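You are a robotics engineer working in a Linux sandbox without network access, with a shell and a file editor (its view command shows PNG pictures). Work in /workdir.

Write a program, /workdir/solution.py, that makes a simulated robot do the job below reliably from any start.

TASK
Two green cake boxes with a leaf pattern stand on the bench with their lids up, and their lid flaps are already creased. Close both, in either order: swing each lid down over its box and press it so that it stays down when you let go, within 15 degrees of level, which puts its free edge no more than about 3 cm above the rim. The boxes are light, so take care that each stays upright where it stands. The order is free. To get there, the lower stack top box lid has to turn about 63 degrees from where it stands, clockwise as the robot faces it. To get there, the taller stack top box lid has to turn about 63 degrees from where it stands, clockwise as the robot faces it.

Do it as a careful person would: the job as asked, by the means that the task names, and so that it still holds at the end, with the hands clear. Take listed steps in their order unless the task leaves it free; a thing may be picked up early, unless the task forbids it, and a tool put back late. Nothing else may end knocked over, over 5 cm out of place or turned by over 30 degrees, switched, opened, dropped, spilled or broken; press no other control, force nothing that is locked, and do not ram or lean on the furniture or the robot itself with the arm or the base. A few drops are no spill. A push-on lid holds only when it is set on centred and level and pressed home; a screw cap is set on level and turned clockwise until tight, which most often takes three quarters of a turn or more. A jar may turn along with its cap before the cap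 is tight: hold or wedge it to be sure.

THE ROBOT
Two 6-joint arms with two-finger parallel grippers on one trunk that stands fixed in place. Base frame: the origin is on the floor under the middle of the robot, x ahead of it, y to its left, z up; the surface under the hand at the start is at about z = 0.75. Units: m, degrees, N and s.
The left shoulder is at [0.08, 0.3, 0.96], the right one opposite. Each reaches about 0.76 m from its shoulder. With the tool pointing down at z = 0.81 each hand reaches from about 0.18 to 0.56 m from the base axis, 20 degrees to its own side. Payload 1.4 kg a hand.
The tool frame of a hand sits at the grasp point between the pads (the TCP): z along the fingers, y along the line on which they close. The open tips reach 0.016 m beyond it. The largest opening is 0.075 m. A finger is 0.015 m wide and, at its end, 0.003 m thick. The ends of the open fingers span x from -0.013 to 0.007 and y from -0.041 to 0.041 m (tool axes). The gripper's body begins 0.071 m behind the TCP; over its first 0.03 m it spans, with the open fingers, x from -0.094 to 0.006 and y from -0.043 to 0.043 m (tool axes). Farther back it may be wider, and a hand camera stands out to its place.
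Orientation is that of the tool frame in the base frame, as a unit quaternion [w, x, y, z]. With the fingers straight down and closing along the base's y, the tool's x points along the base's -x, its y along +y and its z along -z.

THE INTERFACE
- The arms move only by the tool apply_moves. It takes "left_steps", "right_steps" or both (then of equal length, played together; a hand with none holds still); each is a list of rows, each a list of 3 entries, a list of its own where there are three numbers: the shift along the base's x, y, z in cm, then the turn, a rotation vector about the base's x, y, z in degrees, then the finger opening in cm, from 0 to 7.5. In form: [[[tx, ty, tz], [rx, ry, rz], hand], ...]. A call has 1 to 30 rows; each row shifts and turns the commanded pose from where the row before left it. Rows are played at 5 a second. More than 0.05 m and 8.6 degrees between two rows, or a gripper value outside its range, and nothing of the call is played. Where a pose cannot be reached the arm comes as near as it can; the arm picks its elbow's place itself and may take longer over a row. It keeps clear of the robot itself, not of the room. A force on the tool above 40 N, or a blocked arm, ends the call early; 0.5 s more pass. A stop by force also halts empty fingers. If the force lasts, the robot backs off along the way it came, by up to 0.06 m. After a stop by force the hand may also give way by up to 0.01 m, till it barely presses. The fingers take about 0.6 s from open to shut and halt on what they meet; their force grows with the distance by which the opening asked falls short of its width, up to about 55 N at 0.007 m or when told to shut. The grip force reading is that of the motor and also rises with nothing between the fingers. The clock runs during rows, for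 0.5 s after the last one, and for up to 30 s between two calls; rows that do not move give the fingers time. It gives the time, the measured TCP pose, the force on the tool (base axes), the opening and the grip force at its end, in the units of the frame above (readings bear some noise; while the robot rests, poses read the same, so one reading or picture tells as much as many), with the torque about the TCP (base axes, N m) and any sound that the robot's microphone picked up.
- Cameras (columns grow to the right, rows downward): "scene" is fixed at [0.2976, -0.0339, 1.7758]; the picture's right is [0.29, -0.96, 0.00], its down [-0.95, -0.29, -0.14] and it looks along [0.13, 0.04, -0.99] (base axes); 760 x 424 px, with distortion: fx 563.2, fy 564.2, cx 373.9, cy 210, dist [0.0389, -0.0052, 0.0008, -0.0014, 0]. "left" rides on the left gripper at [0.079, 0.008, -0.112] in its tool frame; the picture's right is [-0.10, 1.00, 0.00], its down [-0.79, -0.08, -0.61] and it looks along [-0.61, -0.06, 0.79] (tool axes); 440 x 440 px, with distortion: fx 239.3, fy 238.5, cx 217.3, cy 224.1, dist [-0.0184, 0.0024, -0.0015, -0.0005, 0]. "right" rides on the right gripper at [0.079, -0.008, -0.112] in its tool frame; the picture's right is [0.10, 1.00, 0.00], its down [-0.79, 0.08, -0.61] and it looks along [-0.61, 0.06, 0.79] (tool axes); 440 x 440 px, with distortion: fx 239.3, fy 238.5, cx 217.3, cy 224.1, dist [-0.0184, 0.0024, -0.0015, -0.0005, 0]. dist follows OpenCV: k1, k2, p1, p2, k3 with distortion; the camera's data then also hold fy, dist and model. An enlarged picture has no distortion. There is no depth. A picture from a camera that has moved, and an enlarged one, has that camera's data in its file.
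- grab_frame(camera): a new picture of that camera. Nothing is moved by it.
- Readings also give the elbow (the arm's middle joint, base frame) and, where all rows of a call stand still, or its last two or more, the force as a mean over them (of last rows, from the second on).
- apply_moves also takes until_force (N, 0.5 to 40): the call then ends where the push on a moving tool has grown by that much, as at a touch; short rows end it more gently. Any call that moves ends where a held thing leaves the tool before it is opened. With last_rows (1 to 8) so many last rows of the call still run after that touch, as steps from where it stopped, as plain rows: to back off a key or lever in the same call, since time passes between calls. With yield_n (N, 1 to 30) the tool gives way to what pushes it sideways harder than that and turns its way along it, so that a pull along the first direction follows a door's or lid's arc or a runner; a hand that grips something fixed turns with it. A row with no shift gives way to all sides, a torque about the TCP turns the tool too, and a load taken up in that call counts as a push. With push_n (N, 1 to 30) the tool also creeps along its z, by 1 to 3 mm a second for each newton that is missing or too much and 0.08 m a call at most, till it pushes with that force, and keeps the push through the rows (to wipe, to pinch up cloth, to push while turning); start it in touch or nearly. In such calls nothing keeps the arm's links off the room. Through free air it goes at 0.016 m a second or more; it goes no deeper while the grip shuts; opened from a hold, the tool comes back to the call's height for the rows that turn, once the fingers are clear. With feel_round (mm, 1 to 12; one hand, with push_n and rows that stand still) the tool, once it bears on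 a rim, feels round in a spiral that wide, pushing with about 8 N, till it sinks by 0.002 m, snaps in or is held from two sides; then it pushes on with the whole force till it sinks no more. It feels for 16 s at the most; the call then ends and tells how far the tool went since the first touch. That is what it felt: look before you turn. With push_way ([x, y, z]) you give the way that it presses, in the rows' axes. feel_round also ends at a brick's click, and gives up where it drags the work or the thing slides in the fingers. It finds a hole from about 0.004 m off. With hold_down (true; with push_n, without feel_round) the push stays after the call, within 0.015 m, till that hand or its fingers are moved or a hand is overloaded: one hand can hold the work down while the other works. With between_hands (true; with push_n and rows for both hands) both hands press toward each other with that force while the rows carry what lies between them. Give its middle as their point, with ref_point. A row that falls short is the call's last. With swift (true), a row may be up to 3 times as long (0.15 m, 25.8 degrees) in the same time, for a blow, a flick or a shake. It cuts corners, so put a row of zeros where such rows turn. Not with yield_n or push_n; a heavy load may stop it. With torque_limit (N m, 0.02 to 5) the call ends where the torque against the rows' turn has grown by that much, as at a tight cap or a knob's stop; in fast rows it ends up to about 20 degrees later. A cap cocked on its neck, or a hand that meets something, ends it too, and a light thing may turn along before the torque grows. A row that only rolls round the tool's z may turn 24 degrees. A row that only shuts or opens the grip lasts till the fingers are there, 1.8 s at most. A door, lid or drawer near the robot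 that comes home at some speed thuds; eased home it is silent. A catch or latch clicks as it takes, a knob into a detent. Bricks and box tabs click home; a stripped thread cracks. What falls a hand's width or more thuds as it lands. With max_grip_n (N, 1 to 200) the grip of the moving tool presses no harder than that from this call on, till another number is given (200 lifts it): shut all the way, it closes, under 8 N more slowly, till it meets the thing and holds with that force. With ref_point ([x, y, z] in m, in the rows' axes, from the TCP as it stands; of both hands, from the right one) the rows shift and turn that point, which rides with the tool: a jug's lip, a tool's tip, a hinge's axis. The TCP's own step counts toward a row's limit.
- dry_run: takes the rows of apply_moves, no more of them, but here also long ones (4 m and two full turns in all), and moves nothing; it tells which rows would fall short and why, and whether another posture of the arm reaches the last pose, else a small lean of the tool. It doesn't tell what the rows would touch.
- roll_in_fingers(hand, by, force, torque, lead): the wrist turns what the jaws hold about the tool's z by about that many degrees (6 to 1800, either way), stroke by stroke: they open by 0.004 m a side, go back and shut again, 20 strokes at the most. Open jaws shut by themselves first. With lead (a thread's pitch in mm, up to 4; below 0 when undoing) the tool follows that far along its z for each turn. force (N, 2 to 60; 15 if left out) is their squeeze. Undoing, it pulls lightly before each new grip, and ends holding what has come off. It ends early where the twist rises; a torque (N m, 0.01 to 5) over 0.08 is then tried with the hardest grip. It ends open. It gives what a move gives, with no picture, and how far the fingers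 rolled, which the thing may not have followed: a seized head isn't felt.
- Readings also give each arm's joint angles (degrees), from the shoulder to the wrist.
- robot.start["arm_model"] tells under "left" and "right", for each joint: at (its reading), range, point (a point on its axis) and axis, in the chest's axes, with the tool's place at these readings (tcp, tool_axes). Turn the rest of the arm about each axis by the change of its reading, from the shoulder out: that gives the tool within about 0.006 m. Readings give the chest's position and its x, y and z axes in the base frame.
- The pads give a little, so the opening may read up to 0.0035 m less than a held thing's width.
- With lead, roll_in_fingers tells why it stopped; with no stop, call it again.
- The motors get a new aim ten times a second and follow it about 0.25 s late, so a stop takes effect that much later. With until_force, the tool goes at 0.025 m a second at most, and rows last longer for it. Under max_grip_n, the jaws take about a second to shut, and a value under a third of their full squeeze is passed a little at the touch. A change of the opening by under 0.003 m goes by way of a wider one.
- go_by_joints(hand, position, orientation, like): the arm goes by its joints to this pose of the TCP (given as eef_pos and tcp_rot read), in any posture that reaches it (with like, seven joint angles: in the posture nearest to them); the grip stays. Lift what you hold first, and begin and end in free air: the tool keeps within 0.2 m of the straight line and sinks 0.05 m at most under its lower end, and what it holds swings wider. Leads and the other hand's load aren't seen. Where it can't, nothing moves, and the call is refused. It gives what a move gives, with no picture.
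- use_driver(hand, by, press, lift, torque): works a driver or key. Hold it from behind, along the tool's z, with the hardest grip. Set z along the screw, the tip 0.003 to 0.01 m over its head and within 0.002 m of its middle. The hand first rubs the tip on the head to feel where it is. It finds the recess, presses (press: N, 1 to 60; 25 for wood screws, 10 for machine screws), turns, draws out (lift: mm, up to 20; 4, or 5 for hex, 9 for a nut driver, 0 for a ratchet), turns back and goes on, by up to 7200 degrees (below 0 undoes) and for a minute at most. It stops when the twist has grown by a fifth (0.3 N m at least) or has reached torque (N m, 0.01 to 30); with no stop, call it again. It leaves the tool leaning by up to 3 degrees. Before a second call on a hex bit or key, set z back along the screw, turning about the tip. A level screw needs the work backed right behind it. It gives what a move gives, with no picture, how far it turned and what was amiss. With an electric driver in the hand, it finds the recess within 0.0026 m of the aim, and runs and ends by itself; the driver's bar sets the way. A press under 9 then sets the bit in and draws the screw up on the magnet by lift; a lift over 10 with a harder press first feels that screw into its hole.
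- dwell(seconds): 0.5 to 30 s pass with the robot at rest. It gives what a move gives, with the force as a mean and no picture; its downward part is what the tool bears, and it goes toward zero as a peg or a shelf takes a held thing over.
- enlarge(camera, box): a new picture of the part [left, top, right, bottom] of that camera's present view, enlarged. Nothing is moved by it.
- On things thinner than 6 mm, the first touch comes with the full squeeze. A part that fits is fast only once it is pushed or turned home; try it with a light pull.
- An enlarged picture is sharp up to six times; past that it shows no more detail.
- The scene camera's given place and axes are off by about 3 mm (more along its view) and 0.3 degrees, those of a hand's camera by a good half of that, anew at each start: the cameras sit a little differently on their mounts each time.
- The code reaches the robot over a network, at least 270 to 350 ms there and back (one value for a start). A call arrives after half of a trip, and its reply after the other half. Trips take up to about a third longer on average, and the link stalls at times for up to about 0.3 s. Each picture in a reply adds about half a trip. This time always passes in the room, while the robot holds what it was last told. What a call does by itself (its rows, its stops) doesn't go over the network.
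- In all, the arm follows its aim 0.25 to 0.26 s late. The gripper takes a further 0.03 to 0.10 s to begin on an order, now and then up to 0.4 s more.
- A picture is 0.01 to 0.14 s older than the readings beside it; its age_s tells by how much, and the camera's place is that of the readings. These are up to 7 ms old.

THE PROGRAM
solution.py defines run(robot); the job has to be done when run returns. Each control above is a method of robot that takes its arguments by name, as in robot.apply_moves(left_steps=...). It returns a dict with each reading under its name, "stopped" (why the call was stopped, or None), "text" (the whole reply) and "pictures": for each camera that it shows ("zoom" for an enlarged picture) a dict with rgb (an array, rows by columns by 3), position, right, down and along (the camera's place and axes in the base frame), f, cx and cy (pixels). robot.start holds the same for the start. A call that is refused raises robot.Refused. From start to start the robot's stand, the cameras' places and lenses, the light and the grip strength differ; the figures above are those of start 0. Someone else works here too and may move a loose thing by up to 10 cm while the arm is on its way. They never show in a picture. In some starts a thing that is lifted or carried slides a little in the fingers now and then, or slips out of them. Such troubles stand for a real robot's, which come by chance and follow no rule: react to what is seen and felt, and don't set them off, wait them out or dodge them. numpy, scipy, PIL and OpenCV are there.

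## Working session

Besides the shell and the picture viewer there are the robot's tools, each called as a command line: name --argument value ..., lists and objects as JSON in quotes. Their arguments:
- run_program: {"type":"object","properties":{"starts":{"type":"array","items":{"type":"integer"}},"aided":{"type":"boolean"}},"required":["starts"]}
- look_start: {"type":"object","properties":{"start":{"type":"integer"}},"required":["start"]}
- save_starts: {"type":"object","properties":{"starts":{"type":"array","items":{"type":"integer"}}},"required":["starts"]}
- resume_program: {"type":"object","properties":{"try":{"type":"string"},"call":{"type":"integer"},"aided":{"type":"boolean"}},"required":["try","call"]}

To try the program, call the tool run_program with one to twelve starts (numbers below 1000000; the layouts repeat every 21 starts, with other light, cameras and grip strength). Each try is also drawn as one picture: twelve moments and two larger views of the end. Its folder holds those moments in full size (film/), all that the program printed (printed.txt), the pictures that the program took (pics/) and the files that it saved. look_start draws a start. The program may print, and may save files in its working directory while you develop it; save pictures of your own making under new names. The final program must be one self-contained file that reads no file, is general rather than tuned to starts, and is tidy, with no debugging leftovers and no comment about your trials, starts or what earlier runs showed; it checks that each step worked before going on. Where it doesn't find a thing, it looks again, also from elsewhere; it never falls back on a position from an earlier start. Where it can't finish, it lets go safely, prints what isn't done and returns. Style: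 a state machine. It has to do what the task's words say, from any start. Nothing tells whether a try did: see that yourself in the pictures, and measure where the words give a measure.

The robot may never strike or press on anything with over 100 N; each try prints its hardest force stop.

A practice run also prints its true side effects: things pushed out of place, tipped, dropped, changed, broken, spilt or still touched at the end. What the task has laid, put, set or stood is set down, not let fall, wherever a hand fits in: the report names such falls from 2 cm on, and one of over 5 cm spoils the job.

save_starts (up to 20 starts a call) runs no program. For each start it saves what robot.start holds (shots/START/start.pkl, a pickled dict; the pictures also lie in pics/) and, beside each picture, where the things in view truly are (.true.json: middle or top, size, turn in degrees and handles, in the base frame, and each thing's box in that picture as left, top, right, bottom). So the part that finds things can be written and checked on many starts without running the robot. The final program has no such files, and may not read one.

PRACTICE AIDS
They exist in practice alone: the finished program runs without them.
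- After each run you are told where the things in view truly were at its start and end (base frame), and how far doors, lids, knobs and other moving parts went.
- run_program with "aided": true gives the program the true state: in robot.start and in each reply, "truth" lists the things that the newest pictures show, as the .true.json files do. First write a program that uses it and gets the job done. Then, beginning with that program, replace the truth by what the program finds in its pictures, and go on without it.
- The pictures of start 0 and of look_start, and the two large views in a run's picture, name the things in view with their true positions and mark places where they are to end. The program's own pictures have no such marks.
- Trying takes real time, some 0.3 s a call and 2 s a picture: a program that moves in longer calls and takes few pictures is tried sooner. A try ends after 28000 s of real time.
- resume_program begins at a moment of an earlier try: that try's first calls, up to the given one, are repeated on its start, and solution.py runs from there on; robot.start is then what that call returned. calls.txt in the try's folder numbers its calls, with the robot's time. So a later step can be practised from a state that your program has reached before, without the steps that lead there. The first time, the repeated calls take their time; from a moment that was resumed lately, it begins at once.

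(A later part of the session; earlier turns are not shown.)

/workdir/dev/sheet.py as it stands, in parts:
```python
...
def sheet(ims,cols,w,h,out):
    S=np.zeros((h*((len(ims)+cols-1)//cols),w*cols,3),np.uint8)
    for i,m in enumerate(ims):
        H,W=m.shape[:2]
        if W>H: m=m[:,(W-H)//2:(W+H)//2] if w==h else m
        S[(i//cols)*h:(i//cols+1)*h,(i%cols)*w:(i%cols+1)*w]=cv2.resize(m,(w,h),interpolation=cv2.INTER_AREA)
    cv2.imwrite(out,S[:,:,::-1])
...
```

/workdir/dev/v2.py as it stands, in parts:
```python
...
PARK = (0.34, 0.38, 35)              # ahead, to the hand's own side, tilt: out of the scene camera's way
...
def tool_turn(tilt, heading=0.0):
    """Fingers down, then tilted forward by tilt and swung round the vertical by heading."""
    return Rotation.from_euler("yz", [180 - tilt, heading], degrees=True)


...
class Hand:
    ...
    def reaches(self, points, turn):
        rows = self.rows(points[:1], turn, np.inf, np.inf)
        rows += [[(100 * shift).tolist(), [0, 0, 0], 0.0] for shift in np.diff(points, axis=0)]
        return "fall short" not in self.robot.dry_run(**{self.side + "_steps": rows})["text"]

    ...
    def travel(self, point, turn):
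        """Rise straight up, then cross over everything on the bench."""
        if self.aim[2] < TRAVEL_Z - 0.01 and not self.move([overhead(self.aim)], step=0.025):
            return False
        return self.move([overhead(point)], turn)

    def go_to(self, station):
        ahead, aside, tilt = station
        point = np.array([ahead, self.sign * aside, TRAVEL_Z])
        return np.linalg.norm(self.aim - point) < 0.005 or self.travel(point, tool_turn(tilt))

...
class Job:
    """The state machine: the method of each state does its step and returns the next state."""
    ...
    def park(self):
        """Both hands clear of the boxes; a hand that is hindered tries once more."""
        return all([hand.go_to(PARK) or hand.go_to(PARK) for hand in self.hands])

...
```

run_program --starts '[3,4,8]'

```text
start 3: the program ran to its end; ended at 100 s after 39 calls; force stops 0; side effects: none; picture: runs/010_start3/film.png
truly, at the start (base frame, m): lower stack top box lid middle [0.5, 0.154, 0.871], turned to 27.4 degrees (shut 90.0, open -25.0); taller stack top box lid middle [0.5, -0.086, 0.871], turned to 27.4 degrees (shut 90.0, open -25.0); lower stack top box left dust flap middle [0.434, 0.134, 0.861], turned to 94.9 degrees (shut 89.0, open 0.0); taller stack top box left dust flap middle [0.434, -0.106, 0.861], turned to 94.9 degrees (shut 89.0, open 0.0); taller stack top box tuck flap middle [0.5, -0.123, 0.919], turned to 95.3 degrees (shut 82.0, open 0.0); lower stack top box tuck flap middle [0.5, 0.117, 0.919], turned to 95.3 degrees (shut 82.0, open 0.0); cake box middle [0.5, -0.121, 0.784], turned 0.0 degrees; cake box middle [0.5, 0.119, 0.784], turned 0.0 degrees; lower stack top box right dust flap middle [0.566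, 0.134, 0.861], turned to 94.9 degrees (shut 89.0, open 0.0); order card middle [0.6, -0.3, 0.75], turned -88.0 degrees; taller stack top box right dust flap middle [0.566, -0.106, 0.861], turned to 94.9 degrees (shut 89.0, open 0.0); ink pad middle [0.599, -0.455, 0.757], turned -90.0 degrees; top green box blank tuck flap middle [0.648, 0.413, 0.758], turned to -0.1 degrees (shut 90.0, open 0.0); green box blank tuck flap middle [0.645, 0.42, 0.754], turned to 0.0 degrees (shut 90.0, open 0.0); green box blank tuck flap middle [0.651, 0.426, 0.756], turned to -0.0 degrees (shut 90.0, open 0.0); green box blank tuck flap middle [0.652, 0.446, 0.752], turned to 0.0 degrees (shut 90.0, open 0.0)
truly, at the end (base frame, m): lower stack top box lid middle [0.5, 0.154, 0.871], turned to 27.4 degrees (shut 90.0, open -25.0); taller stack top box lid middle [0.498, -0.12, 0.825], turned to 83.1 degrees (shut 90.0, open -25.0); lower stack top box left dust flap middle [0.434, 0.134, 0.861], turned to 94.9 degrees (shut 89.0, open 0.0); taller stack top box tuck flap middle [0.497, -0.18, 0.822], turned to 95.1 degrees (shut 82.0, open 0.0); lower stack top box tuck flap middle [0.5, 0.117, 0.919], turned to 95.3 degrees (shut 82.0, open 0.0); taller stack top box left dust flap middle [0.432, -0.121, 0.803], turned to 95.0 degrees (shut 89.0, open 0.0); lower stack top box right dust flap middle [0.566, 0.134, 0.861], turned to 94.9 degrees (shut 89.0, open 0.0); ink pad middle [0.599, -0.455, 0.757], turned -90.0 degrees; order card middle [0.6, -0.3, 0.75], turned -88.0 degrees; cake box middle [0.498, -0.122, 0.784], turned -1.0 degrees; cake box middle [0.5, 0.119, 0.784], turned 0.0 degrees; taller stack top box right dust flap middle [0.564, -0.123, 0.803], turned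 to 95.0 degrees (shut 89.0, open 0.0); top green box blank tuck flap middle [0.648, 0.413, 0.758], turned to -0.1 degrees (shut 90.0, open 0.0); green box blank tuck flap middle [0.645, 0.42, 0.754], turned to 0.0 degrees (shut 90.0, open 0.0); green box blank tuck flap middle [0.646, 0.421, 0.753], turned to 0.0 degrees (shut 90.0, open 0.0); green box blank tuck flap middle [0.651, 0.426, 0.756], turned to -0.0 degrees (shut 90.0, open 0.0)
truly, parts that move: lower stack top box lid turns from 90 (shut) to -25 (open) degrees: 27.4 at the start, 27.4 to 27.4 on the way, 27.4 at the end; taller stack top box lid turns from 90 (shut) to -25 (open) degrees: 27.4 at the start, 27.4 to 95.7 on the way, 83.1 at the end; lower stack top box left dust flap turns from 89 (shut) to 0 (open) degrees: 94.9 at the start, 94.9 to 94.9 on the way, 94.9 at the end; taller stack top box left dust flap turns from 89 (shut) to 0 (open) degrees: 94.9 at the start, 94.9 to 95 on the way, 95 at the end; taller stack top box tuck flap turns from 82 (shut) to 0 (open) degrees: 95.3 at the start, 95.1 to 95.3 on the way, 95.1 at the end; lower stack top box tuck flap turns from 82 (shut) to 0 (open) degrees: 95.3 at the start, 95.3 to 95.3 on the way, 95.3 at the end; lower stack top box right dust flap turns from 89 (shut) to 0 (open) degrees: 94.9 at the start, 94.9 to 94.9 on the way, 94.9 at the end; taller stack top box right dust flap turns from 89 (shut) to 0 (open) degrees: 94.9 at the start, 94.9 to 95 on the way, 95 at the end
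Seen: box at (0.497, -0.138), turned -1 degrees, lid 63.8 degrees above level
CUT SHORT
Seen: box at (0.497, -0.138), turned -1 degrees, lid 24.4 degrees above level
Seen: box at (0.494, -0.138), turned -2 degrees, lid 9.7 degrees above level
Not done: only 1 of 2 boxes found.
Shut: box at (0.494, -0.138), turned -2 degrees, lid 9.7 degrees above level

start 4: the program ran to its end; ended at 160 s after 63 calls; force stops 0; side effects: none; picture: runs/010_start4/film.png
truly, at the start (base frame, m): lower stack top box lid middle [0.5, 0.104, 0.871], turned to 27.4 degrees (shut 90.0, open -25.0); taller stack top box lid middle [0.5, -0.136, 0.871], turned to 27.4 degrees (shut 90.0, open -25.0); taller stack top box left dust flap middle [0.434, -0.156, 0.861], turned to 94.9 degrees (shut 89.0, open 0.0); taller stack top box tuck flap middle [0.5, -0.173, 0.919], turned to 95.3 degrees (shut 82.0, open 0.0); cake box middle [0.5, -0.171, 0.784], turned 0.0 degrees; lower stack top box left dust flap middle [0.434, 0.084, 0.861], turned to 94.9 degrees (shut 89.0, open 0.0); taller stack top box right dust flap middle [0.566, -0.156, 0.861], turned to 94.9 degrees (shut 89.0, open 0.0); order card middle [0.6, -0.35, 0.75], turned -88.0 degrees; lower stack top box tuck flap middle [0.5, 0.067, 0.919], turned to 95.3 degrees (shut 82.0, open 0.0); cake box middle [0.5, 0.069, 0.784], turned 0.0 degrees; lower stack top box right dust flap middle [0.566, 0.084, 0.861], turned to 94.9 degrees (shut 89.0, open 0.0); top green box blank tuck flap middle [0.648, 0.363, 0.758], turned to -0.1 degrees (shut 90.0, open 0.0); green box blank tuck flap middle [0.645, 0.37, 0.754], turned to 0.0 degrees (shut 90.0, open 0.0); green box blank tuck flap middle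 [0.648, 0.363, 0.757], turned to -0.1 degrees (shut 90.0, open 0.0); green box blank tuck flap middle [0.646, 0.371, 0.753], turned to 0.0 degrees (shut 90.0, open 0.0); green box blank tuck flap middle [0.651, 0.376, 0.756], turned to -0.0 degrees (shut 90.0, open 0.0)
truly, at the end (base frame, m): lower stack top box lid middle [0.497, 0.073, 0.825], turned to 83.3 degrees (shut 90.0, open -25.0); taller stack top box lid middle [0.5, -0.136, 0.871], turned to 27.4 degrees (shut 90.0, open -25.0); taller stack top box tuck flap middle [0.5, -0.173, 0.919], turned to 95.3 degrees (shut 82.0, open 0.0); taller stack top box left dust flap middle [0.434, -0.156, 0.861], turned to 94.9 degrees (shut 89.0, open 0.0); cake box middle [0.5, -0.171, 0.784], turned 0.0 degrees; taller stack top box right dust flap middle [0.566, -0.156, 0.861], turned to 94.9 degrees (shut 89.0, open 0.0); lower stack top box left dust flap middle [0.431, 0.071, 0.803], turned to 95.3 degrees (shut 89.0, open 0.0); order card middle [0.6, -0.35, 0.75], turned -88.0 degrees; ink pad middle [0.599, -0.505, 0.757], turned -90.0 degrees; green box blank tuck flap middle [0.645, 0.37, 0.754], turned to 0.0 degrees (shut 90.0, open 0.0); top green box blank tuck flap middle [0.648, 0.363, 0.758], turned to -0.1 degrees (shut 90.0, open 0.0); green box blank tuck flap middle [0.646, 0.371, 0.753], turned to 0.0 degrees (shut 90.0, open 0.0); green box blank tuck flap middle [0.651, 0.376, 0.756], turned to -0.0 degrees (shut 90.0, open 0.0); green box blank tuck flap middle [0.652, 0.396, 0.752], turned to 0.0 degrees (shut 90.0, open 0.0); cake box middle [0.497, 0.071, 0.784], turned -1.0 degrees; lower stack top box right dust flap middle [0.563, 0.07, 0.803], turned to 95.3 degrees (shut 89.0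, open 0.0)
truly, parts that move: lower stack top box lid turns from 90 (shut) to -25 (open) degrees: 27.4 at the start, 27.4 to 95.8 on the way, 83.3 at the end; taller stack top box lid turns from 90 (shut) to -25 (open) degrees: 27.4 at the start, 27.4 to 27.4 on the way, 27.4 at the end; taller stack top box left dust flap turns from 89 (shut) to 0 (open) degrees: 94.9 at the start, 94.9 to 94.9 on the way, 94.9 at the end; taller stack top box tuck flap turns from 82 (shut) to 0 (open) degrees: 95.3 at the start, 95.3 to 95.3 on the way, 95.3 at the end; lower stack top box left dust flap turns from 89 (shut) to 0 (open) degrees: 94.9 at the start, 94.9 to 95.4 on the way, 95.3 at the end; taller stack top box right dust flap turns from 89 (shut) to 0 (open) degrees: 94.9 at the start, 94.9 to 94.9 on the way, 94.9 at the end; lower stack top box tuck flap turns from 82 (shut) to 0 (open) degrees: 95.3 at the start, 95.1 to 95.3 on the way, 95.1 at the end; lower stack top box right dust flap turns from 89 (shut) to 0 (open) degrees: 94.9 at the start, 94.9 to 95.4 on the way, 95.3 at the end
Seen: box at (0.524, 0.052), turned -1 degrees, lid 60.6 degrees above level
Not where it was seen before: box at (0.500, 0.060), turned -1 degrees, lid 60.6 degrees above level
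CUT SHORT
Seen: box at (0.524, 0.049), turned -1 degrees, lid 30.1 degrees above level
Not where it was seen before: box at (0.499, 0.050), turned -1 degrees, lid 30.1 degrees above level
Seen: box at (0.523, 0.053), turned -2 degrees, lid 13.5 degrees above level
Not where it was seen before: box at (0.497, 0.051), turned -2 degrees, lid 13.5 degrees above level
Seen: box at (0.522, 0.054), turned -2 degrees, lid 13.6 degrees above level
Not done: only 1 of 2 boxes found.
Not done, the lid is still up: box at (0.522, 0.054), turned -2 degrees, lid 13.6 degrees above level

start 8: the program ran to its end; ended at 209 s after 82 calls; force stops 0; side effects: none; picture: runs/010_start8/film.png
truly, at the start (base frame, m): lower stack top box lid middle [0.55, 0.154, 0.871], turned to 27.4 degrees (shut 90.0, open -25.0); taller stack top box lid middle [0.55, -0.086, 0.871], turned to 27.4 degrees (shut 90.0, open -25.0); lower stack top box left dust flap middle [0.484, 0.134, 0.861], turned to 94.9 degrees (shut 89.0, open 0.0); taller stack top box left dust flap middle [0.484, -0.106, 0.861], turned to 94.9 degrees (shut 89.0, open 0.0); taller stack top box tuck flap middle [0.55, -0.123, 0.919], turned to 95.3 degrees (shut 82.0, open 0.0); lower stack top box tuck flap middle [0.55, 0.117, 0.919], turned to 95.3 degrees (shut 82.0, open 0.0); cake box middle [0.55, 0.119, 0.784], turned 0.0 degrees; cake box middle [0.55, -0.121, 0.784], turned 0.0 degrees; lower stack top box right dust flap middle [0.616, 0.134, 0.861], turned to 94.9 degrees (shut 89.0, open 0.0); order card middle [0.65, -0.3, 0.75], turned -88.0 degrees; taller stack top box right dust flap middle [0.616, -0.106, 0.861], turned to 94.9 degrees (shut 89.0, open 0.0); ink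 pad middle [0.649, -0.455, 0.757], turned -90.0 degrees; top green box blank tuck flap middle [0.698, 0.413, 0.758], turned to -0.1 degrees (shut 90.0, open 0.0); green box blank tuck flap middle [0.695, 0.42, 0.754], turned to 0.0 degrees (shut 90.0, open 0.0); green box blank tuck flap middle [0.701, 0.426, 0.756], turned to -0.0 degrees (shut 90.0, open 0.0); green box blank tuck flap middle [0.702, 0.446, 0.752], turned to 0.0 degrees (shut 90.0, open 0.0)
truly, at the end (base frame, m): lower stack top box lid middle [0.548, 0.123, 0.825], turned to 83.3 degrees (shut 90.0, open -25.0); taller stack top box lid middle [0.551, -0.119, 0.825], turned to 83.3 degrees (shut 90.0, open -25.0); taller stack top box tuck flap middle [0.55, -0.18, 0.822], turned to 95.1 degrees (shut 82.0, open 0.0); lower stack top box left dust flap middle [0.482, 0.121, 0.803], turned to 95.1 degrees (shut 89.0, open 0.0); taller stack top box left dust flap middle [0.485, -0.121, 0.803], turned to 95.2 degrees (shut 89.0, open 0.0); ink pad middle [0.649, -0.455, 0.757], turned -90.0 degrees; cake box middle [0.548, 0.12, 0.784], turned -1.0 degrees; cake box middle [0.551, -0.122, 0.784], turned -1.0 degrees; order card middle [0.65, -0.3, 0.75], turned -88.0 degrees; lower stack top box tuck flap middle [0.548, 0.062, 0.822], turned to 95.1 degrees (shut 82.0, open 0.0); lower stack top box right dust flap middle [0.614, 0.119, 0.803], turned to 95.1 degrees (shut 89.0, open 0.0); taller stack top box right dust flap middle [0.617, -0.123, 0.803], turned to 95.2 degrees (shut 89.0, open 0.0); green box blank tuck flap middle [0.695, 0.42, 0.754], turned to 0.0 degrees (shut 90.0, open 0.0); top green box blank tuck flap middle [0.698, 0.413, 0.758], turned to -0.1 degrees (shut 90.0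, open 0.0); green box blank tuck flap middle [0.696, 0.421, 0.753], turned to 0.0 degrees (shut 90.0, open 0.0)
truly, parts that move: lower stack top box lid turns from 90 (shut) to -25 (open) degrees: 27.4 at the start, 27.4 to 95.7 on the way, 83.3 at the end; taller stack top box lid turns from 90 (shut) to -25 (open) degrees: 27.4 at the start, 27.4 to 95.7 on the way, 83.3 at the end; lower stack top box left dust flap turns from 89 (shut) to 0 (open) degrees: 94.9 at the start, 94.9 to 95.1 on the way, 95.1 at the end; taller stack top box left dust flap turns from 89 (shut) to 0 (open) degrees: 94.9 at the start, 94.9 to 95.2 on the way, 95.2 at the end; taller stack top box tuck flap turns from 82 (shut) to 0 (open) degrees: 95.3 at the start, 95.1 to 95.3 on the way, 95.1 at the end; lower stack top box tuck flap turns from 82 (shut) to 0 (open) degrees: 95.3 at the start, 95.1 to 95.3 on the way, 95.1 at the end; lower stack top box right dust flap turns from 89 (shut) to 0 (open) degrees: 94.9 at the start, 94.9 to 95.1 on the way, 95.1 at the end; taller stack top box right dust flap turns from 89 (shut) to 0 (open) degrees: 94.9 at the start, 94.9 to 95.2 on the way, 95.2 at the end
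Seen: box at (0.541, 0.116), turned -1 degrees, lid 62.2 degrees above level; box at (0.570, -0.109), turned 6 degrees, lid 65.8 degrees above level
CUT SHORT
Seen: box at (0.570, -0.110), turned 6 degrees, lid 66.1 degrees above level
Not where it was seen before: box at (0.564, -0.135), turned 6 degrees, lid 66.1 degrees above level
CUT SHORT
Seen: box at (0.570, -0.111), turned 6 degrees, lid 38.4 degrees above level
Not where it was seen before: box at (0.553, -0.133), turned 6 degrees, lid 38.4 degrees above level
Seen: box at (0.538, 0.118), turned -2 degrees, lid 22.8 degrees above level; box at (0.570, -0.111), turned 6 degrees, lid 7.8 degrees above level
Seen: box at (0.538, 0.123), turned -2 degrees, lid 3.9 degrees above level; box at (0.570, -0.110), turned 6 degrees, lid 8.2 degrees above level
Shut: box at (0.538, 0.123), turned -2 degrees, lid 3.9 degrees above level
Shut: box at (0.570, -0.110), turned 6 degrees, lid 8.2 degrees above level
```

```bash
cd /workdir && ls runs/010_start3/pics runs/010_start4/pics | head -60; cat runs/010_start3/calls.txt | head -30; cat dev/sheet.py
```

```text
runs/010_start3/pics:
000_left.json
000_left.png
000_right.json
000_right.png
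000_scene.json
000_scene.png
007_left.json
007_left.png
011_right.json
011_right.png
017_right.json
017_right.png
024_left.json
024_left.png
028_right.json
028_right.png
034_right.json
034_right.png
044_left.json
044_left.png
048_right.json
048_right.png

runs/010_start4/pics:
000_left.json
000_left.png
000_right.json
000_right.png
000_scene.json
000_scene.png
007_left.json
007_left.png
011_right.json
011_right.png
017_left.json
017_left.png
023_left.json
023_left.png
030_left.json
030_left.png
034_right.json
034_right.png
040_left.json
040_left.png
047_left.json
047_left.png
059_left.json
059_left.png
063_right.json
063_right.png
069_left.json
069_left.png
074_left.json
074_left.png
078_right.json
078_right.png
1 1.7 s apply_moves
2 3.6 s apply_moves
3 5.4 s apply_moves
4 7.2 s apply_moves
5 9.2 s apply_moves
6 9.4 s grab_frame
7 18.9 s apply_moves
8 20.8 s apply_moves
9 21.1 s grab_frame
10 26.4 s apply_moves
11 26.7 s dry_run
12 29.3 s apply_moves
13 30.9 s apply_moves
14 31.2 s grab_frame
15 36.6 s apply_moves
16 38.8 s apply_moves
17 41.1 s apply_moves
18 43.1 s apply_moves
19 43.4 s grab_frame
20 54.0 s apply_moves
21 56.0 s apply_moves
22 56.3 s grab_frame
23 63.1 s apply_moves
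24 63.4 s dry_run
25 65.8 s apply_moves
26 67.6 s apply_moves
27 67.9 s grab_frame
28 72.1 s apply_moves
29 73.1 s apply_moves
30 74.1 s apply_moves
import pickle,sys,glob,numpy as np,cv2
def sheet(ims,cols,w,h,out):
    S=np.zeros((h*((len(ims)+cols-1)//cols),w*cols,3),np.uint8)
    for i,m in enumerate(ims):
        H,W=m.shape[:2]
        if W>H: m=m[:,(W-H)//2:(W+H)//2] if w==h else m
        S[(i//cols)*h:(i//cols+1)*h,(i%cols)*w:(i%cols+1)*w]=cv2.resize(m,(w,h),interpolation=cv2.INTER_AREA)
    cv2.imwrite(out,S[:,:,::-1])
if __name__=='__main__':
    ims=[]
    for f in sorted(glob.glob(sys.argv[1]+'/data.pkl')):
        for d in pickle.load(open(f,'rb')):
            if d['tag']=='standoff':
                ims+=[p['rgb'] for k,p in d['pics'].items() if k!='scene']
        for d in pickle.load(open(f,'rb'))[-1:]:
            ims+=[p['rgb'] for k,p in d['pics'].items() if k!='scene']
    sheet(ims,5,300,300,'/tmp/s.png')
```

```bash
cd /workdir && cp dev/v2.py solution.py && python - <<'EOF'
import sys; sys.path.insert(0,'dev')
from sheet import sheet
import cv2,glob
fs=[f'runs/010_start{s}/pics/{n}.png' for s in (3,4,8) for n in ('007_left','011_right')]
sheet([cv2.imread(f)[:,:,::-1] for f in fs],3,420,420,'/tmp/s.png')
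EOF
cat runs/010_start3/pics/007_left.json
```

```text
{"position": [0.258, 0.1792, 1.102], "right": [0.1008, 0.9947, 0.0157], "down": [0.6663, -0.0792, 0.7415], "along": [0.7389, -0.0644, -0.6708], "f": 239.3, "cx": 217.3, "cy": 224.1, "fy": 238.5, "dist": [-0.0184, 0.0024, -0.0015, -0.0005, 0], "model": "radial", "age_s": 0.04}
```

View /tmp/s.png

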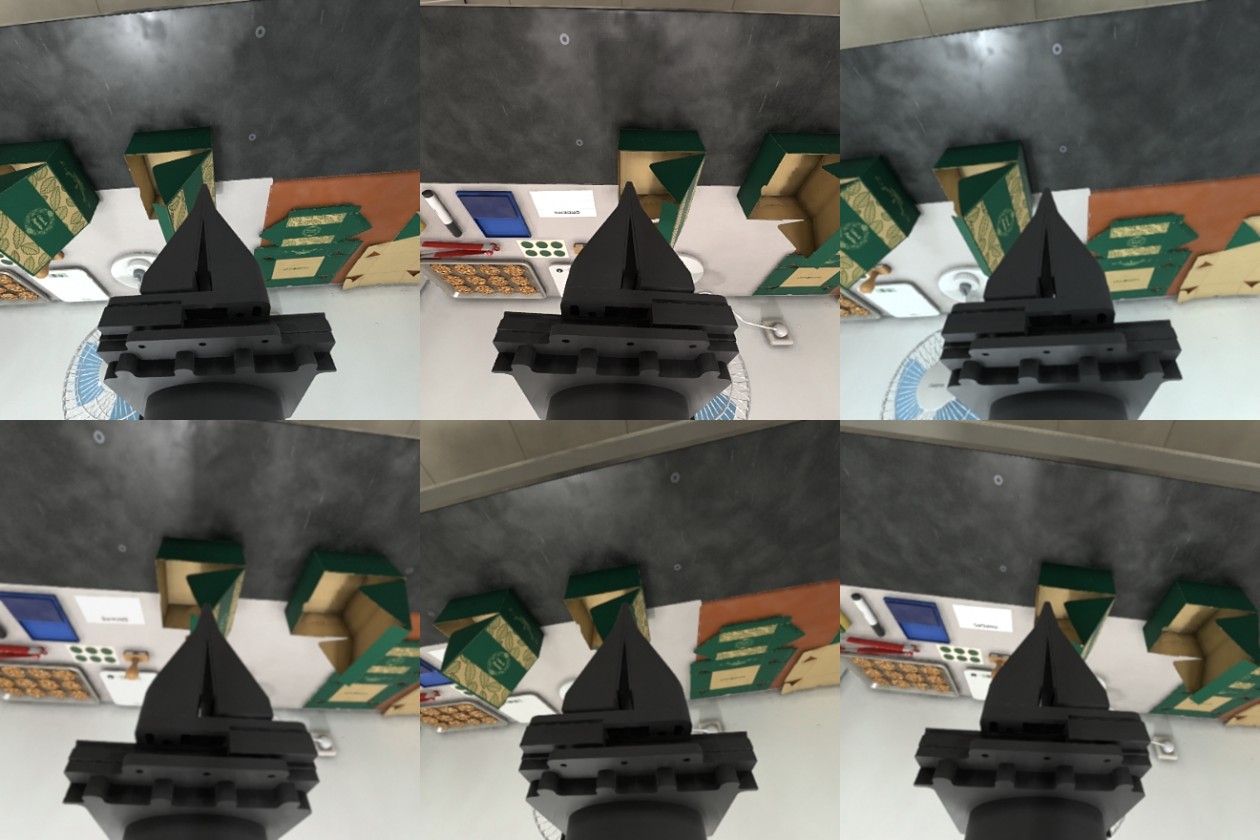

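```bash
cd /workdir && cat > dev/look_tail.py <<'EOF'


# ------------------------------------------------------------------ development only: collect lookout views
def run(robot):
    import pickle
    job = Job(robot)
    data = []
    stations = [(0.37, 0.15, 0.99, 30), (0.40, 0.13, 1.06, 25), (0.40, 0.13, 1.12, 20), (0.36, 0.13, 1.10, 30)]

    def collect(tag):
        job.park()
        for hand in job.hands:
            for i, (x, y, z, tilt) in enumerate(stations):
                point = np.array([x, hand.sign * y, z])
                ok = hand.reaches(np.array([point]), tool_turn(tilt))
                went = ok and hand.travel(point, tool_turn(tilt))
                if not went:
                    print("cannot", hand.side, i, ok)
                    continue
                data.append(dict(tag=tag, side=hand.side, station=i,
                                 pic=dict(robot.grab_frame(camera=hand.side)["pictures"][hand.side])))
            hand.go_to(PARK)
    collect("open")
    job.run()
    collect("shut")
    pickle.dump(data, open("data.pkl", "wb"))
EOF
cat dev/v2.py dev/look_tail.py > solution.py
```

```text
(no output)
```

run_program --starts '[3,4,8,10,5]'

```text
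start 3: the program ran to its end; ended at 106 s after 79 calls; force stops 0; side effects: none; picture: runs/011_start3/film.png
truly, at the start (base frame, m): lower stack top box lid middle [0.5, 0.154, 0.871], turned to 27.4 degrees (shut 90.0, open -25.0); taller stack top box lid middle [0.5, -0.086, 0.871], turned to 27.4 degrees (shut 90.0, open -25.0); lower stack top box left dust flap middle [0.434, 0.134, 0.861], turned to 94.9 degrees (shut 89.0, open 0.0); taller stack top box left dust flap middle [0.434, -0.106, 0.861], turned to 94.9 degrees (shut 89.0, open 0.0); taller stack top box tuck flap middle [0.5, -0.123, 0.919], turned to 95.3 degrees (shut 82.0, open 0.0); lower stack top box tuck flap middle [0.5, 0.117, 0.919], turned to 95.3 degrees (shut 82.0, open 0.0); cake box middle [0.5, -0.121, 0.784], turned 0.0 degrees; cake box middle [0.5, 0.119, 0.784], turned 0.0 degrees; lower stack top box right dust flap middle [0.566, 0.134, 0.861], turned to 94.9 degrees (shut 89.0, open 0.0); order card middle [0.6, -0.3, 0.75], turned -88.0 degrees; taller stack top box right dust flap middle [0.566, -0.106, 0.861], turned to 94.9 degrees (shut 89.0, open 0.0); ink pad middle [0.599, -0.455, 0.757], turned -90.0 degrees; top green box blank tuck flap middle [0.648, 0.413, 0.758], turned to -0.1 degrees (shut 90.0, open 0.0); green box blank tuck flap middle [0.645, 0.42, 0.754], turned to 0.0 degrees (shut 90.0, open 0.0); green box blank tuck flap middle [0.651, 0.426, 0.756], turned to -0.0 degrees (shut 90.0, open 0.0); green box blank tuck flap middle [0.652, 0.446, 0.752], turned to 0.0 degrees (shut 90.0, open 0.0)
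truly, at the end (base frame, m): lower stack top box lid middle [0.498, 0.123, 0.825], turned to 83.1 degrees (shut 90.0, open -25.0); taller stack top box lid middle [0.5, -0.119, 0.825], turned to 83.2 degrees (shut 90.0, open -25.0); taller stack top box tuck flap middle [0.499, -0.179, 0.822], turned to 95.1 degrees (shut 82.0, open 0.0); taller stack top box left dust flap middle [0.434, -0.121, 0.803], turned to 95.0 degrees (shut 89.0, open 0.0); lower stack top box left dust flap middle [0.432, 0.121, 0.803], turned to 95.0 degrees (shut 89.0, open 0.0); ink pad middle [0.599, -0.455, 0.757], turned -90.0 degrees; order card middle [0.6, -0.3, 0.75], turned -88.0 degrees; cake box middle [0.5, -0.121, 0.784], turned 0.0 degrees; cake box middle [0.498, 0.12, 0.784], turned 0.0 degrees; taller stack top box right dust flap middle [0.566, -0.122, 0.803], turned to 95.0 degrees (shut 89.0, open 0.0); lower stack top box tuck flap middle [0.498, 0.063, 0.822], turned to 95.1 degrees (shut 82.0, open 0.0); lower stack top box right dust flap middle [0.564, 0.12, 0.803], turned to 95.0 degrees (shut 89.0, open 0.0); top green box blank tuck flap middle [0.648, 0.413, 0.758], turned to -0.1 degrees (shut 90.0, open 0.0); green box blank tuck flap middle [0.645, 0.42, 0.754], turned to 0.0 degrees (shut 90.0, open 0.0); green box blank tuck flap middle [0.646, 0.421, 0.753], turned to 0.0 degrees (shut 90.0, open 0.0); green box blank tuck flap middle [0.651, 0.426, 0.756], turned to -0.0 degrees (shut 90.0, open 0.0)
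truly, parts that move: lower stack top box lid turns from 90 (shut) to -25 (open) degrees: 27.4 at the start, 27.4 to 95.7 on the way, 83.1 at the end; taller stack top box lid turns from 90 (shut) to -25 (open) degrees: 27.4 at the start, 27.4 to 95.7 on the way, 83.2 at the end; lower stack top box left dust flap turns from 89 (shut) to 0 (open) degrees: 94.9 at the start, 94.9 to 95 on the way, 95 at the end; taller stack top box left dust flap turns from 89 (shut) to 0 (open) degrees: 94.9 at the start, 94.9 to 95 on the way, 95 at the end; taller stack top box tuck flap turns from 82 (shut) to 0 (open) degrees: 95.3 at the start, 95.1 to 95.3 on the way, 95.1 at the end; lower stack top box tuck flap turns from 82 (shut) to 0 (open) degrees: 95.3 at the start, 95.1 to 95.3 on the way, 95.1 at the end; lower stack top box right dust flap turns from 89 (shut) to 0 (open) degrees: 94.9 at the start, 94.9 to 95 on the way, 95 at the end; taller stack top box right dust flap turns from 89 (shut) to 0 (open) degrees: 94.9 at the start, 94.9 to 95 on the way, 95 at the end
cannot left 2 False
cannot right 2 False
Seen: box at (0.496, 0.120), turned 0 degrees, lid 62.6 degrees above level; box at (0.496, -0.119), turned 0 degrees, lid 62.5 degrees above level
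Seen: box at (0.494, 0.122), turned 0 degrees, lid 7.8 degrees above level; box at (0.496, -0.119), turned 0 degrees, lid 62.6 degrees above level
Seen: box at (0.495, 0.122), turned 0 degrees, lid 8.5 degrees above level; box at (0.496, -0.119), turned -1 degrees, lid 9.8 degrees above level
Shut: box at (0.495, 0.122), turned 0 degrees, lid 8.5 degrees above level
Shut: box at (0.496, -0.119), turned -1 degrees, lid 9.8 degrees above level
cannot left 2 False
cannot right 2 False

start 4: the program ran to its end; ended at 112 s after 80 calls; force stops 0; side effects: none; picture: runs/011_start4/film.png
truly, at the start (base frame, m): lower stack top box lid middle [0.5, 0.104, 0.871], turned to 27.4 degrees (shut 90.0, open -25.0); taller stack top box lid middle [0.5, -0.136, 0.871], turned to 27.4 degrees (shut 90.0, open -25.0); taller stack top box left dust flap middle [0.434, -0.156, 0.861], turned to 94.9 degrees (shut 89.0, open 0.0); taller stack top box tuck flap middle [0.5, -0.173, 0.919], turned to 95.3 degrees (shut 82.0, open 0.0); cake box middle [0.5, -0.171, 0.784], turned 0.0 degrees; lower stack top box left dust flap middle [0.434, 0.084, 0.861], turned to 94.9 degrees (shut 89.0, open 0.0); taller stack top box right dust flap middle [0.566, -0.156, 0.861], turned to 94.9 degrees (shut 89.0, open 0.0); order card middle [0.6, -0.35, 0.75], turned -88.0 degrees; lower stack top box tuck flap middle [0.5, 0.067, 0.919], turned to 95.3 degrees (shut 82.0, open 0.0); cake box middle [0.5, 0.069, 0.784], turned 0.0 degrees; lower stack top box right dust flap middle [0.566, 0.084, 0.861], turned to 94.9 degrees (shut 89.0, open 0.0); top green box blank tuck flap middle [0.648, 0.363, 0.758], turned to -0.1 degrees (shut 90.0, open 0.0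); green box blank tuck flap middle [0.645, 0.37, 0.754], turned to 0.0 degrees (shut 90.0, open 0.0); green box blank tuck flap middle [0.648, 0.363, 0.757], turned to -0.1 degrees (shut 90.0, open 0.0); green box blank tuck flap middle [0.646, 0.371, 0.753], turned to 0.0 degrees (shut 90.0, open 0.0); green box blank tuck flap middle [0.651, 0.376, 0.756], turned to -0.0 degrees (shut 90.0, open 0.0)
truly, at the end (base frame, m): lower stack top box lid middle [0.499, 0.073, 0.825], turned to 83.3 degrees (shut 90.0, open -25.0); taller stack top box lid middle [0.501, -0.168, 0.825], turned to 83.3 degrees (shut 90.0, open -25.0); taller stack top box tuck flap middle [0.5, -0.228, 0.822], turned to 95.1 degrees (shut 82.0, open 0.0); taller stack top box left dust flap middle [0.435, -0.17, 0.803], turned to 95.1 degrees (shut 89.0, open 0.0); cake box middle [0.501, -0.171, 0.784], turned 0.0 degrees; lower stack top box left dust flap middle [0.433, 0.071, 0.803], turned to 95.1 degrees (shut 89.0, open 0.0); order card middle [0.6, -0.35, 0.75], turned -88.0 degrees; ink pad middle [0.599, -0.505, 0.757], turned -90.0 degrees; green box blank tuck flap middle [0.645, 0.37, 0.754], turned to 0.0 degrees (shut 90.0, open 0.0); top green box blank tuck flap middle [0.648, 0.363, 0.758], turned to -0.1 degrees (shut 90.0, open 0.0); green box blank tuck flap middle [0.651, 0.376, 0.756], turned to -0.0 degrees (shut 90.0, open 0.0); green box blank tuck flap middle [0.652, 0.396, 0.752], turned to 0.0 degrees (shut 90.0, open 0.0); cake box middle [0.499, 0.07, 0.784], turned 0.0 degrees; lower stack top box right dust flap middle [0.565, 0.07, 0.803], turned to 95.1 degrees (shut 89.0, open 0.0); lower stack top box tuck flap middle [0.499, 0.013, 0.822], turned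 to 95.1 degrees (shut 82.0, open 0.0); ink pad lid middle [0.671, -0.505, 0.752], turned to 180.0 degrees (shut 0.0, open 180.0)
truly, parts that move: lower stack top box lid turns from 90 (shut) to -25 (open) degrees: 27.4 at the start, 27.4 to 95.7 on the way, 83.3 at the end; taller stack top box lid turns from 90 (shut) to -25 (open) degrees: 27.4 at the start, 27.4 to 95.7 on the way, 83.3 at the end; taller stack top box left dust flap turns from 89 (shut) to 0 (open) degrees: 94.9 at the start, 94.9 to 95.1 on the way, 95.1 at the end; taller stack top box tuck flap turns from 82 (shut) to 0 (open) degrees: 95.3 at the start, 95.1 to 95.3 on the way, 95.1 at the end; lower stack top box left dust flap turns from 89 (shut) to 0 (open) degrees: 94.9 at the start, 94.9 to 95.1 on the way, 95.1 at the end; taller stack top box right dust flap turns from 89 (shut) to 0 (open) degrees: 94.9 at the start, 94.9 to 95.1 on the way, 95.1 at the end; lower stack top box tuck flap turns from 82 (shut) to 0 (open) degrees: 95.3 at the start, 95.1 to 95.3 on the way, 95.1 at the end; lower stack top box right dust flap turns from 89 (shut) to 0 (open) degrees: 94.9 at the start, 94.9 to 95.1 on the way, 95.1 at the end
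cannot left 2 False
cannot right 2 False
Seen: box at (0.506, 0.070), turned 0 degrees, lid 62.3 degrees above level; box at (0.506, -0.169), turned 0 degrees, lid 62.3 degrees above level
Seen: box at (0.505, 0.072), turned 0 degrees, lid 8.4 degrees above level; box at (0.506, -0.169), turned 0 degrees, lid 62.3 degrees above level
Seen: box at (0.505, 0.072), turned 0 degrees, lid 8.0 degrees above level; box at (0.507, -0.169), turned -1 degrees, lid 7.6 degrees above level
Shut: box at (0.505, 0.072), turned 0 degrees, lid 8.0 degrees above level
Shut: box at (0.507, -0.169), turned -1 degrees, lid 7.6 degrees above level
cannot left 2 False
cannot right 2 False

start 8: the program ran to its end; ended at 117 s after 80 calls; force stops 0; side effects: none; picture: runs/011_start8/film.png
truly, at the start (base frame, m): lower stack top box lid middle [0.55, 0.154, 0.871], turned to 27.4 degrees (shut 90.0, open -25.0); taller stack top box lid middle [0.55, -0.086, 0.871], turned to 27.4 degrees (shut 90.0, open -25.0); lower stack top box left dust flap middle [0.484, 0.134, 0.861], turned to 94.9 degrees (shut 89.0, open 0.0); taller stack top box left dust flap middle [0.484, -0.106, 0.861], turned to 94.9 degrees (shut 89.0, open 0.0); taller stack top box tuck flap middle [0.55, -0.123, 0.919], turned to 95.3 degrees (shut 82.0, open 0.0); lower stack top box tuck flap middle [0.55, 0.117, 0.919], turned to 95.3 degrees (shut 82.0, open 0.0); cake box middle [0.55, 0.119, 0.784], turned 0.0 degrees; cake box middle [0.55, -0.121, 0.784], turned 0.0 degrees; lower stack top box right dust flap middle [0.616, 0.134, 0.861], turned to 94.9 degrees (shut 89.0, open 0.0); order card middle [0.65, -0.3, 0.75], turned -88.0 degrees; taller stack top box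 right dust flap middle [0.616, -0.106, 0.861], turned to 94.9 degrees (shut 89.0, open 0.0); ink pad middle [0.649, -0.455, 0.757], turned -90.0 degrees; top green box blank tuck flap middle [0.698, 0.413, 0.758], turned to -0.1 degrees (shut 90.0, open 0.0); green box blank tuck flap middle [0.695, 0.42, 0.754], turned to 0.0 degrees (shut 90.0, open 0.0); green box blank tuck flap middle [0.701, 0.426, 0.756], turned to -0.0 degrees (shut 90.0, open 0.0); green box blank tuck flap middle [0.702, 0.446, 0.752], turned to 0.0 degrees (shut 90.0, open 0.0)
truly, at the end (base frame, m): lower stack top box lid middle [0.547, 0.124, 0.825], turned to 83.3 degrees (shut 90.0, open -25.0); taller stack top box lid middle [0.552, -0.118, 0.825], turned to 83.2 degrees (shut 90.0, open -25.0); taller stack top box tuck flap middle [0.552, -0.179, 0.822], turned to 95.1 degrees (shut 82.0, open 0.0); lower stack top box left dust flap middle [0.481, 0.122, 0.803], turned to 95.3 degrees (shut 89.0, open 0.0); taller stack top box left dust flap middle [0.486, -0.121, 0.803], turned to 95.1 degrees (shut 89.0, open 0.0); cake box middle [0.547, 0.121, 0.784], turned -1.0 degrees; ink pad middle [0.649, -0.455, 0.757], turned -90.0 degrees; cake box middle [0.552, -0.121, 0.784], turned 0.0 degrees; order card middle [0.65, -0.3, 0.75], turned -88.0 degrees; lower stack top box tuck flap middle [0.546, 0.064, 0.822], turned to 95.1 degrees (shut 82.0, open 0.0); lower stack top box right dust flap middle [0.613, 0.121, 0.803], turned to 95.3 degrees (shut 89.0, open 0.0); taller stack top box right dust flap middle [0.618, -0.121, 0.803], turned to 95.1 degrees (shut 89.0, open 0.0); green box blank tuck flap middle [0.695, 0.42, 0.754], turned to 0.0 degrees (shut 90.0, open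 0.0); top green box blank tuck flap middle [0.698, 0.413, 0.758], turned to -0.1 degrees (shut 90.0, open 0.0); green box blank tuck flap middle [0.696, 0.421, 0.753], turned to 0.0 degrees (shut 90.0, open 0.0); green box blank tuck flap middle [0.701, 0.426, 0.756], turned to -0.0 degrees (shut 90.0, open 0.0)
truly, parts that move: lower stack top box lid turns from 90 (shut) to -25 (open) degrees: 27.4 at the start, 27.4 to 95.8 on the way, 83.3 at the end; taller stack top box lid turns from 90 (shut) to -25 (open) degrees: 27.4 at the start, 27.4 to 95.7 on the way, 83.2 at the end; lower stack top box left dust flap turns from 89 (shut) to 0 (open) degrees: 94.9 at the start, 94.9 to 95.7 on the way, 95.3 at the end; taller stack top box left dust flap turns from 89 (shut) to 0 (open) degrees: 94.9 at the start, 94.9 to 95.1 on the way, 95.1 at the end; taller stack top box tuck flap turns from 82 (shut) to 0 (open) degrees: 95.3 at the start, 95.1 to 95.3 on the way, 95.1 at the end; lower stack top box tuck flap turns from 82 (shut) to 0 (open) degrees: 95.3 at the start, 95.1 to 95.3 on the way, 95.1 at the end; lower stack top box right dust flap turns from 89 (shut) to 0 (open) degrees: 94.9 at the start, 94.9 to 96 on the way, 95.3 at the end; taller stack top box right dust flap turns from 89 (shut) to 0 (open) degrees: 94.9 at the start, 94.9 to 95.1 on the way, 95.1 at the end
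cannot left 2 False
cannot right 2 False
Seen: box at (0.553, 0.118), turned 0 degrees, lid 62.5 degrees above level; box at (0.552, -0.122), turned 0 degrees, lid 62.4 degrees above level
Seen: box at (0.550, 0.120), turned -1 degrees, lid 7.2 degrees above level; box at (0.552, -0.122), turned 0 degrees, lid 62.4 degrees above level
Seen: box at (0.550, 0.120), turned -1 degrees, lid 7.1 degrees above level; box at (0.555, -0.122), turned 0 degrees, lid 7.7 degrees above level
Shut: box at (0.550, 0.120), turned -1 degrees, lid 7.1 degrees above level
Shut: box at (0.555, -0.122), turned 0 degrees, lid 7.7 degrees above level
cannot left 2 False
cannot right 2 False

start 10: the program ran to its end; ended at 107 s after 79 calls; force stops 0; side effects: none; picture: runs/011_start10/film.png
truly, at the start (base frame, m): lower stack top box lid middle [0.5, 0.104, 0.871], turned to 27.4 degrees (shut 90.0, open -25.0); taller stack top box lid middle [0.5, -0.136, 0.871], turned to 27.4 degrees (shut 90.0, open -25.0); taller stack top box left dust flap middle [0.434, -0.156, 0.861], turned to 94.9 degrees (shut 89.0, open 0.0); taller stack top box tuck flap middle [0.5, -0.173, 0.919], turned to 95.3 degrees (shut 82.0, open 0.0); cake box middle [0.5, -0.171, 0.784], turned 0.0 degrees; lower stack top box left dust flap middle [0.434, 0.084, 0.861], turned to 94.9 degrees (shut 89.0, open 0.0); taller stack top box right dust flap middle [0.566, -0.156, 0.861], turned to 94.9 degrees (shut 89.0, open 0.0); order card middle [0.6, -0.35, 0.75], turned -88.0 degrees; lower stack top box tuck flap middle [0.5, 0.067, 0.919], turned to 95.3 degrees (shut 82.0, open 0.0); cake box middle [0.5, 0.069, 0.784], turned 0.0 degrees; lower stack top box right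 dust flap middle [0.566, 0.084, 0.861], turned to 94.9 degrees (shut 89.0, open 0.0); top green box blank tuck flap middle [0.648, 0.363, 0.758], turned to -0.1 degrees (shut 90.0, open 0.0); green box blank tuck flap middle [0.645, 0.37, 0.754], turned to 0.0 degrees (shut 90.0, open 0.0); green box blank tuck flap middle [0.646, 0.371, 0.753], turned to 0.0 degrees (shut 90.0, open 0.0); green box blank tuck flap middle [0.651, 0.376, 0.756], turned to -0.0 degrees (shut 90.0, open 0.0); ink pad middle [0.599, -0.505, 0.757], turned -90.0 degrees
truly, at the end (base frame, m): lower stack top box lid middle [0.499, 0.073, 0.825], turned to 83.3 degrees (shut 90.0, open -25.0); taller stack top box lid middle [0.5, -0.168, 0.825], turned to 83.3 degrees (shut 90.0, open -25.0); taller stack top box tuck flap middle [0.499, -0.229, 0.822], turned to 95.1 degrees (shut 82.0, open 0.0); taller stack top box left dust flap middle [0.434, -0.17, 0.803], turned to 95.2 degrees (shut 89.0, open 0.0); cake box middle [0.5, -0.171, 0.784], turned -1.0 degrees; lower stack top box left dust flap middle [0.433, 0.071, 0.803], turned to 95.3 degrees (shut 89.0, open 0.0); order card middle [0.6, -0.35, 0.75], turned -88.0 degrees; taller stack top box right dust flap middle [0.566, -0.172, 0.803], turned to 95.2 degrees (shut 89.0, open 0.0); ink pad middle [0.599, -0.505, 0.757], turned -90.0 degrees; green box blank tuck flap middle [0.645, 0.37, 0.754], turned to 0.0 degrees (shut 90.0, open 0.0); top green box blank tuck flap middle [0.648, 0.363, 0.758], turned to -0.1 degrees (shut 90.0, open 0.0); green box blank tuck flap middle [0.646, 0.371, 0.753], turned to 0.0 degrees (shut 90.0, open 0.0); green box blank tuck flap middle [0.651, 0.376, 0.756], turned to -0.0 degrees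 (shut 90.0, open 0.0); green box blank tuck flap middle [0.652, 0.396, 0.752], turned to 0.0 degrees (shut 90.0, open 0.0); cake box middle [0.499, 0.07, 0.784], turned 0.0 degrees; lower stack top box right dust flap middle [0.565, 0.07, 0.803], turned to 95.3 degrees (shut 89.0, open 0.0)
truly, parts that move: lower stack top box lid turns from 90 (shut) to -25 (open) degrees: 27.4 at the start, 27.4 to 95.7 on the way, 83.3 at the end; taller stack top box lid turns from 90 (shut) to -25 (open) degrees: 27.4 at the start, 27.4 to 95.8 on the way, 83.3 at the end; taller stack top box left dust flap turns from 89 (shut) to 0 (open) degrees: 94.9 at the start, 94.9 to 96.2 on the way, 95.2 at the end; taller stack top box tuck flap turns from 82 (shut) to 0 (open) degrees: 95.3 at the start, 95.1 to 95.3 on the way, 95.1 at the end; lower stack top box left dust flap turns from 89 (shut) to 0 (open) degrees: 94.9 at the start, 94.9 to 95.5 on the way, 95.3 at the end; taller stack top box right dust flap turns from 89 (shut) to 0 (open) degrees: 94.9 at the start, 94.9 to 96.2 on the way, 95.2 at the end; lower stack top box tuck flap turns from 82 (shut) to 0 (open) degrees: 95.3 at the start, 95.1 to 95.3 on the way, 95.1 at the end; lower stack top box right dust flap turns from 89 (shut) to 0 (open) degrees: 94.9 at the start, 94.9 to 95.4 on the way, 95.3 at the end
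cannot left 2 False
cannot right 2 False
Seen: box at (0.497, 0.066), turned 0 degrees, lid 62.9 degrees above level; box at (0.498, -0.174), turned 0 degrees, lid 62.6 degrees above level
Seen: box at (0.496, 0.067), turned 0 degrees, lid 7.6 degrees above level; box at (0.498, -0.174), turned 0 degrees, lid 62.7 degrees above level
Seen: box at (0.496, 0.067), turned 0 degrees, lid 7.5 degrees above level; box at (0.497, -0.174), turned 0 degrees, lid 10.2 degrees above level
Shut: box at (0.496, 0.067), turned 0 degrees, lid 7.5 degrees above level
Shut: box at (0.497, -0.174), turned 0 degrees, lid 10.2 degrees above level
cannot left 2 False
cannot right 2 False

start 5: the program ran to its end; ended at 110 s after 80 calls; force stops 0; side effects: none; picture: runs/011_start5/film.png
truly, at the start (base frame, m): lower stack top box lid middle [0.55, 0.154, 0.871], turned to 27.4 degrees (shut 90.0, open -25.0); taller stack top box lid middle [0.55, -0.086, 0.871], turned to 27.4 degrees (shut 90.0, open -25.0); lower stack top box left dust flap middle [0.484, 0.134, 0.861], turned to 94.9 degrees (shut 89.0, open 0.0); taller stack top box left dust flap middle [0.484, -0.106, 0.861], turned to 94.9 degrees (shut 89.0, open 0.0); taller stack top box tuck flap middle [0.55, -0.123, 0.919], turned to 95.3 degrees (shut 82.0, open 0.0); lower stack top box tuck flap middle [0.55, 0.117, 0.919], turned to 95.3 degrees (shut 82.0, open 0.0); cake box middle [0.55, -0.121, 0.784], turned 0.0 degrees; cake box middle [0.55, 0.119, 0.784], turned 0.0 degrees; lower stack top box right dust flap middle [0.616, 0.134, 0.861], turned to 94.9 degrees (shut 89.0, open 0.0); order card middle [0.65, -0.3, 0.75], turned -88.0 degrees; taller stack top box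 right dust flap middle [0.616, -0.106, 0.861], turned to 94.9 degrees (shut 89.0, open 0.0); ink pad middle [0.649, -0.455, 0.757], turned -90.0 degrees; top green box blank tuck flap middle [0.698, 0.413, 0.758], turned to -0.1 degrees (shut 90.0, open 0.0); green box blank tuck flap middle [0.695, 0.42, 0.754], turned to 0.0 degrees (shut 90.0, open 0.0); green box blank tuck flap middle [0.701, 0.426, 0.756], turned to -0.0 degrees (shut 90.0, open 0.0); green box blank tuck flap middle [0.702, 0.446, 0.752], turned to 0.0 degrees (shut 90.0, open 0.0)
truly, at the end (base frame, m): lower stack top box lid middle [0.548, 0.123, 0.825], turned to 83.4 degrees (shut 90.0, open -25.0); taller stack top box lid middle [0.549, -0.121, 0.825], turned to 83.3 degrees (shut 90.0, open -25.0); taller stack top box tuck flap middle [0.549, -0.181, 0.822], turned to 95.1 degrees (shut 82.0, open 0.0); lower stack top box left dust flap middle [0.482, 0.122, 0.803], turned to 95.2 degrees (shut 89.0, open 0.0); taller stack top box left dust flap middle [0.483, -0.123, 0.803], turned to 95.1 degrees (shut 89.0, open 0.0); cake box middle [0.548, 0.121, 0.784], turned -1.0 degrees; cake box middle [0.549, -0.124, 0.784], turned 0.0 degrees; ink pad middle [0.649, -0.455, 0.757], turned -90.0 degrees; order card middle [0.65, -0.3, 0.75], turned -88.0 degrees; lower stack top box tuck flap middle [0.547, 0.063, 0.822], turned to 95.1 degrees (shut 82.0, open 0.0); lower stack top box right dust flap middle [0.614, 0.12, 0.803], turned to 95.2 degrees (shut 89.0, open 0.0); taller stack top box right dust flap middle [0.615, -0.124, 0.803], turned to 95.1 degrees (shut 89.0, open 0.0); green box blank tuck flap middle [0.695, 0.42, 0.754], turned to 0.0 degrees (shut 90.0, open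 0.0); top green box blank tuck flap middle [0.698, 0.413, 0.758], turned to -0.1 degrees (shut 90.0, open 0.0); green box blank tuck flap middle [0.698, 0.413, 0.757], turned to -0.1 degrees (shut 90.0, open 0.0); green box blank tuck flap middle [0.696, 0.421, 0.753], turned to 0.0 degrees (shut 90.0, open 0.0)
truly, parts that move: lower stack top box lid turns from 90 (shut) to -25 (open) degrees: 27.4 at the start, 27.4 to 95.7 on the way, 83.4 at the end; taller stack top box lid turns from 90 (shut) to -25 (open) degrees: 27.4 at the start, 27.4 to 95.7 on the way, 83.3 at the end; lower stack top box left dust flap turns from 89 (shut) to 0 (open) degrees: 94.9 at the start, 94.9 to 95.2 on the way, 95.2 at the end; taller stack top box left dust flap turns from 89 (shut) to 0 (open) degrees: 94.9 at the start, 94.9 to 95.1 on the way, 95.1 at the end; taller stack top box tuck flap turns from 82 (shut) to 0 (open) degrees: 95.3 at the start, 95.1 to 95.3 on the way, 95.1 at the end; lower stack top box tuck flap turns from 82 (shut) to 0 (open) degrees: 95.3 at the start, 95.1 to 95.3 on the way, 95.1 at the end; lower stack top box right dust flap turns from 89 (shut) to 0 (open) degrees: 94.9 at the start, 94.9 to 95.2 on the way, 95.2 at the end; taller stack top box right dust flap turns from 89 (shut) to 0 (open) degrees: 94.9 at the start, 94.9 to 95.1 on the way, 95.1 at the end
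cannot left 2 False
cannot right 2 False
Seen: box at (0.548, 0.117), turned 0 degrees, lid 62.5 degrees above level; box at (0.547, -0.122), turned 0 degrees, lid 62.6 degrees above level
Seen: box at (0.546, 0.118), turned -1 degrees, lid 6.9 degrees above level; box at (0.547, -0.122), turned 0 degrees, lid 62.6 degrees above level
Seen: box at (0.546, 0.118), turned -1 degrees, lid 6.8 degrees above level; box at (0.547, -0.125), turned 0 degrees, lid 6.6 degrees above level
Shut: box at (0.546, 0.118), turned -1 degrees, lid 6.8 degrees above level
Shut: box at (0.547, -0.125), turned 0 degrees, lid 6.6 degrees above level
cannot left 2 False
cannot right 2 False
```

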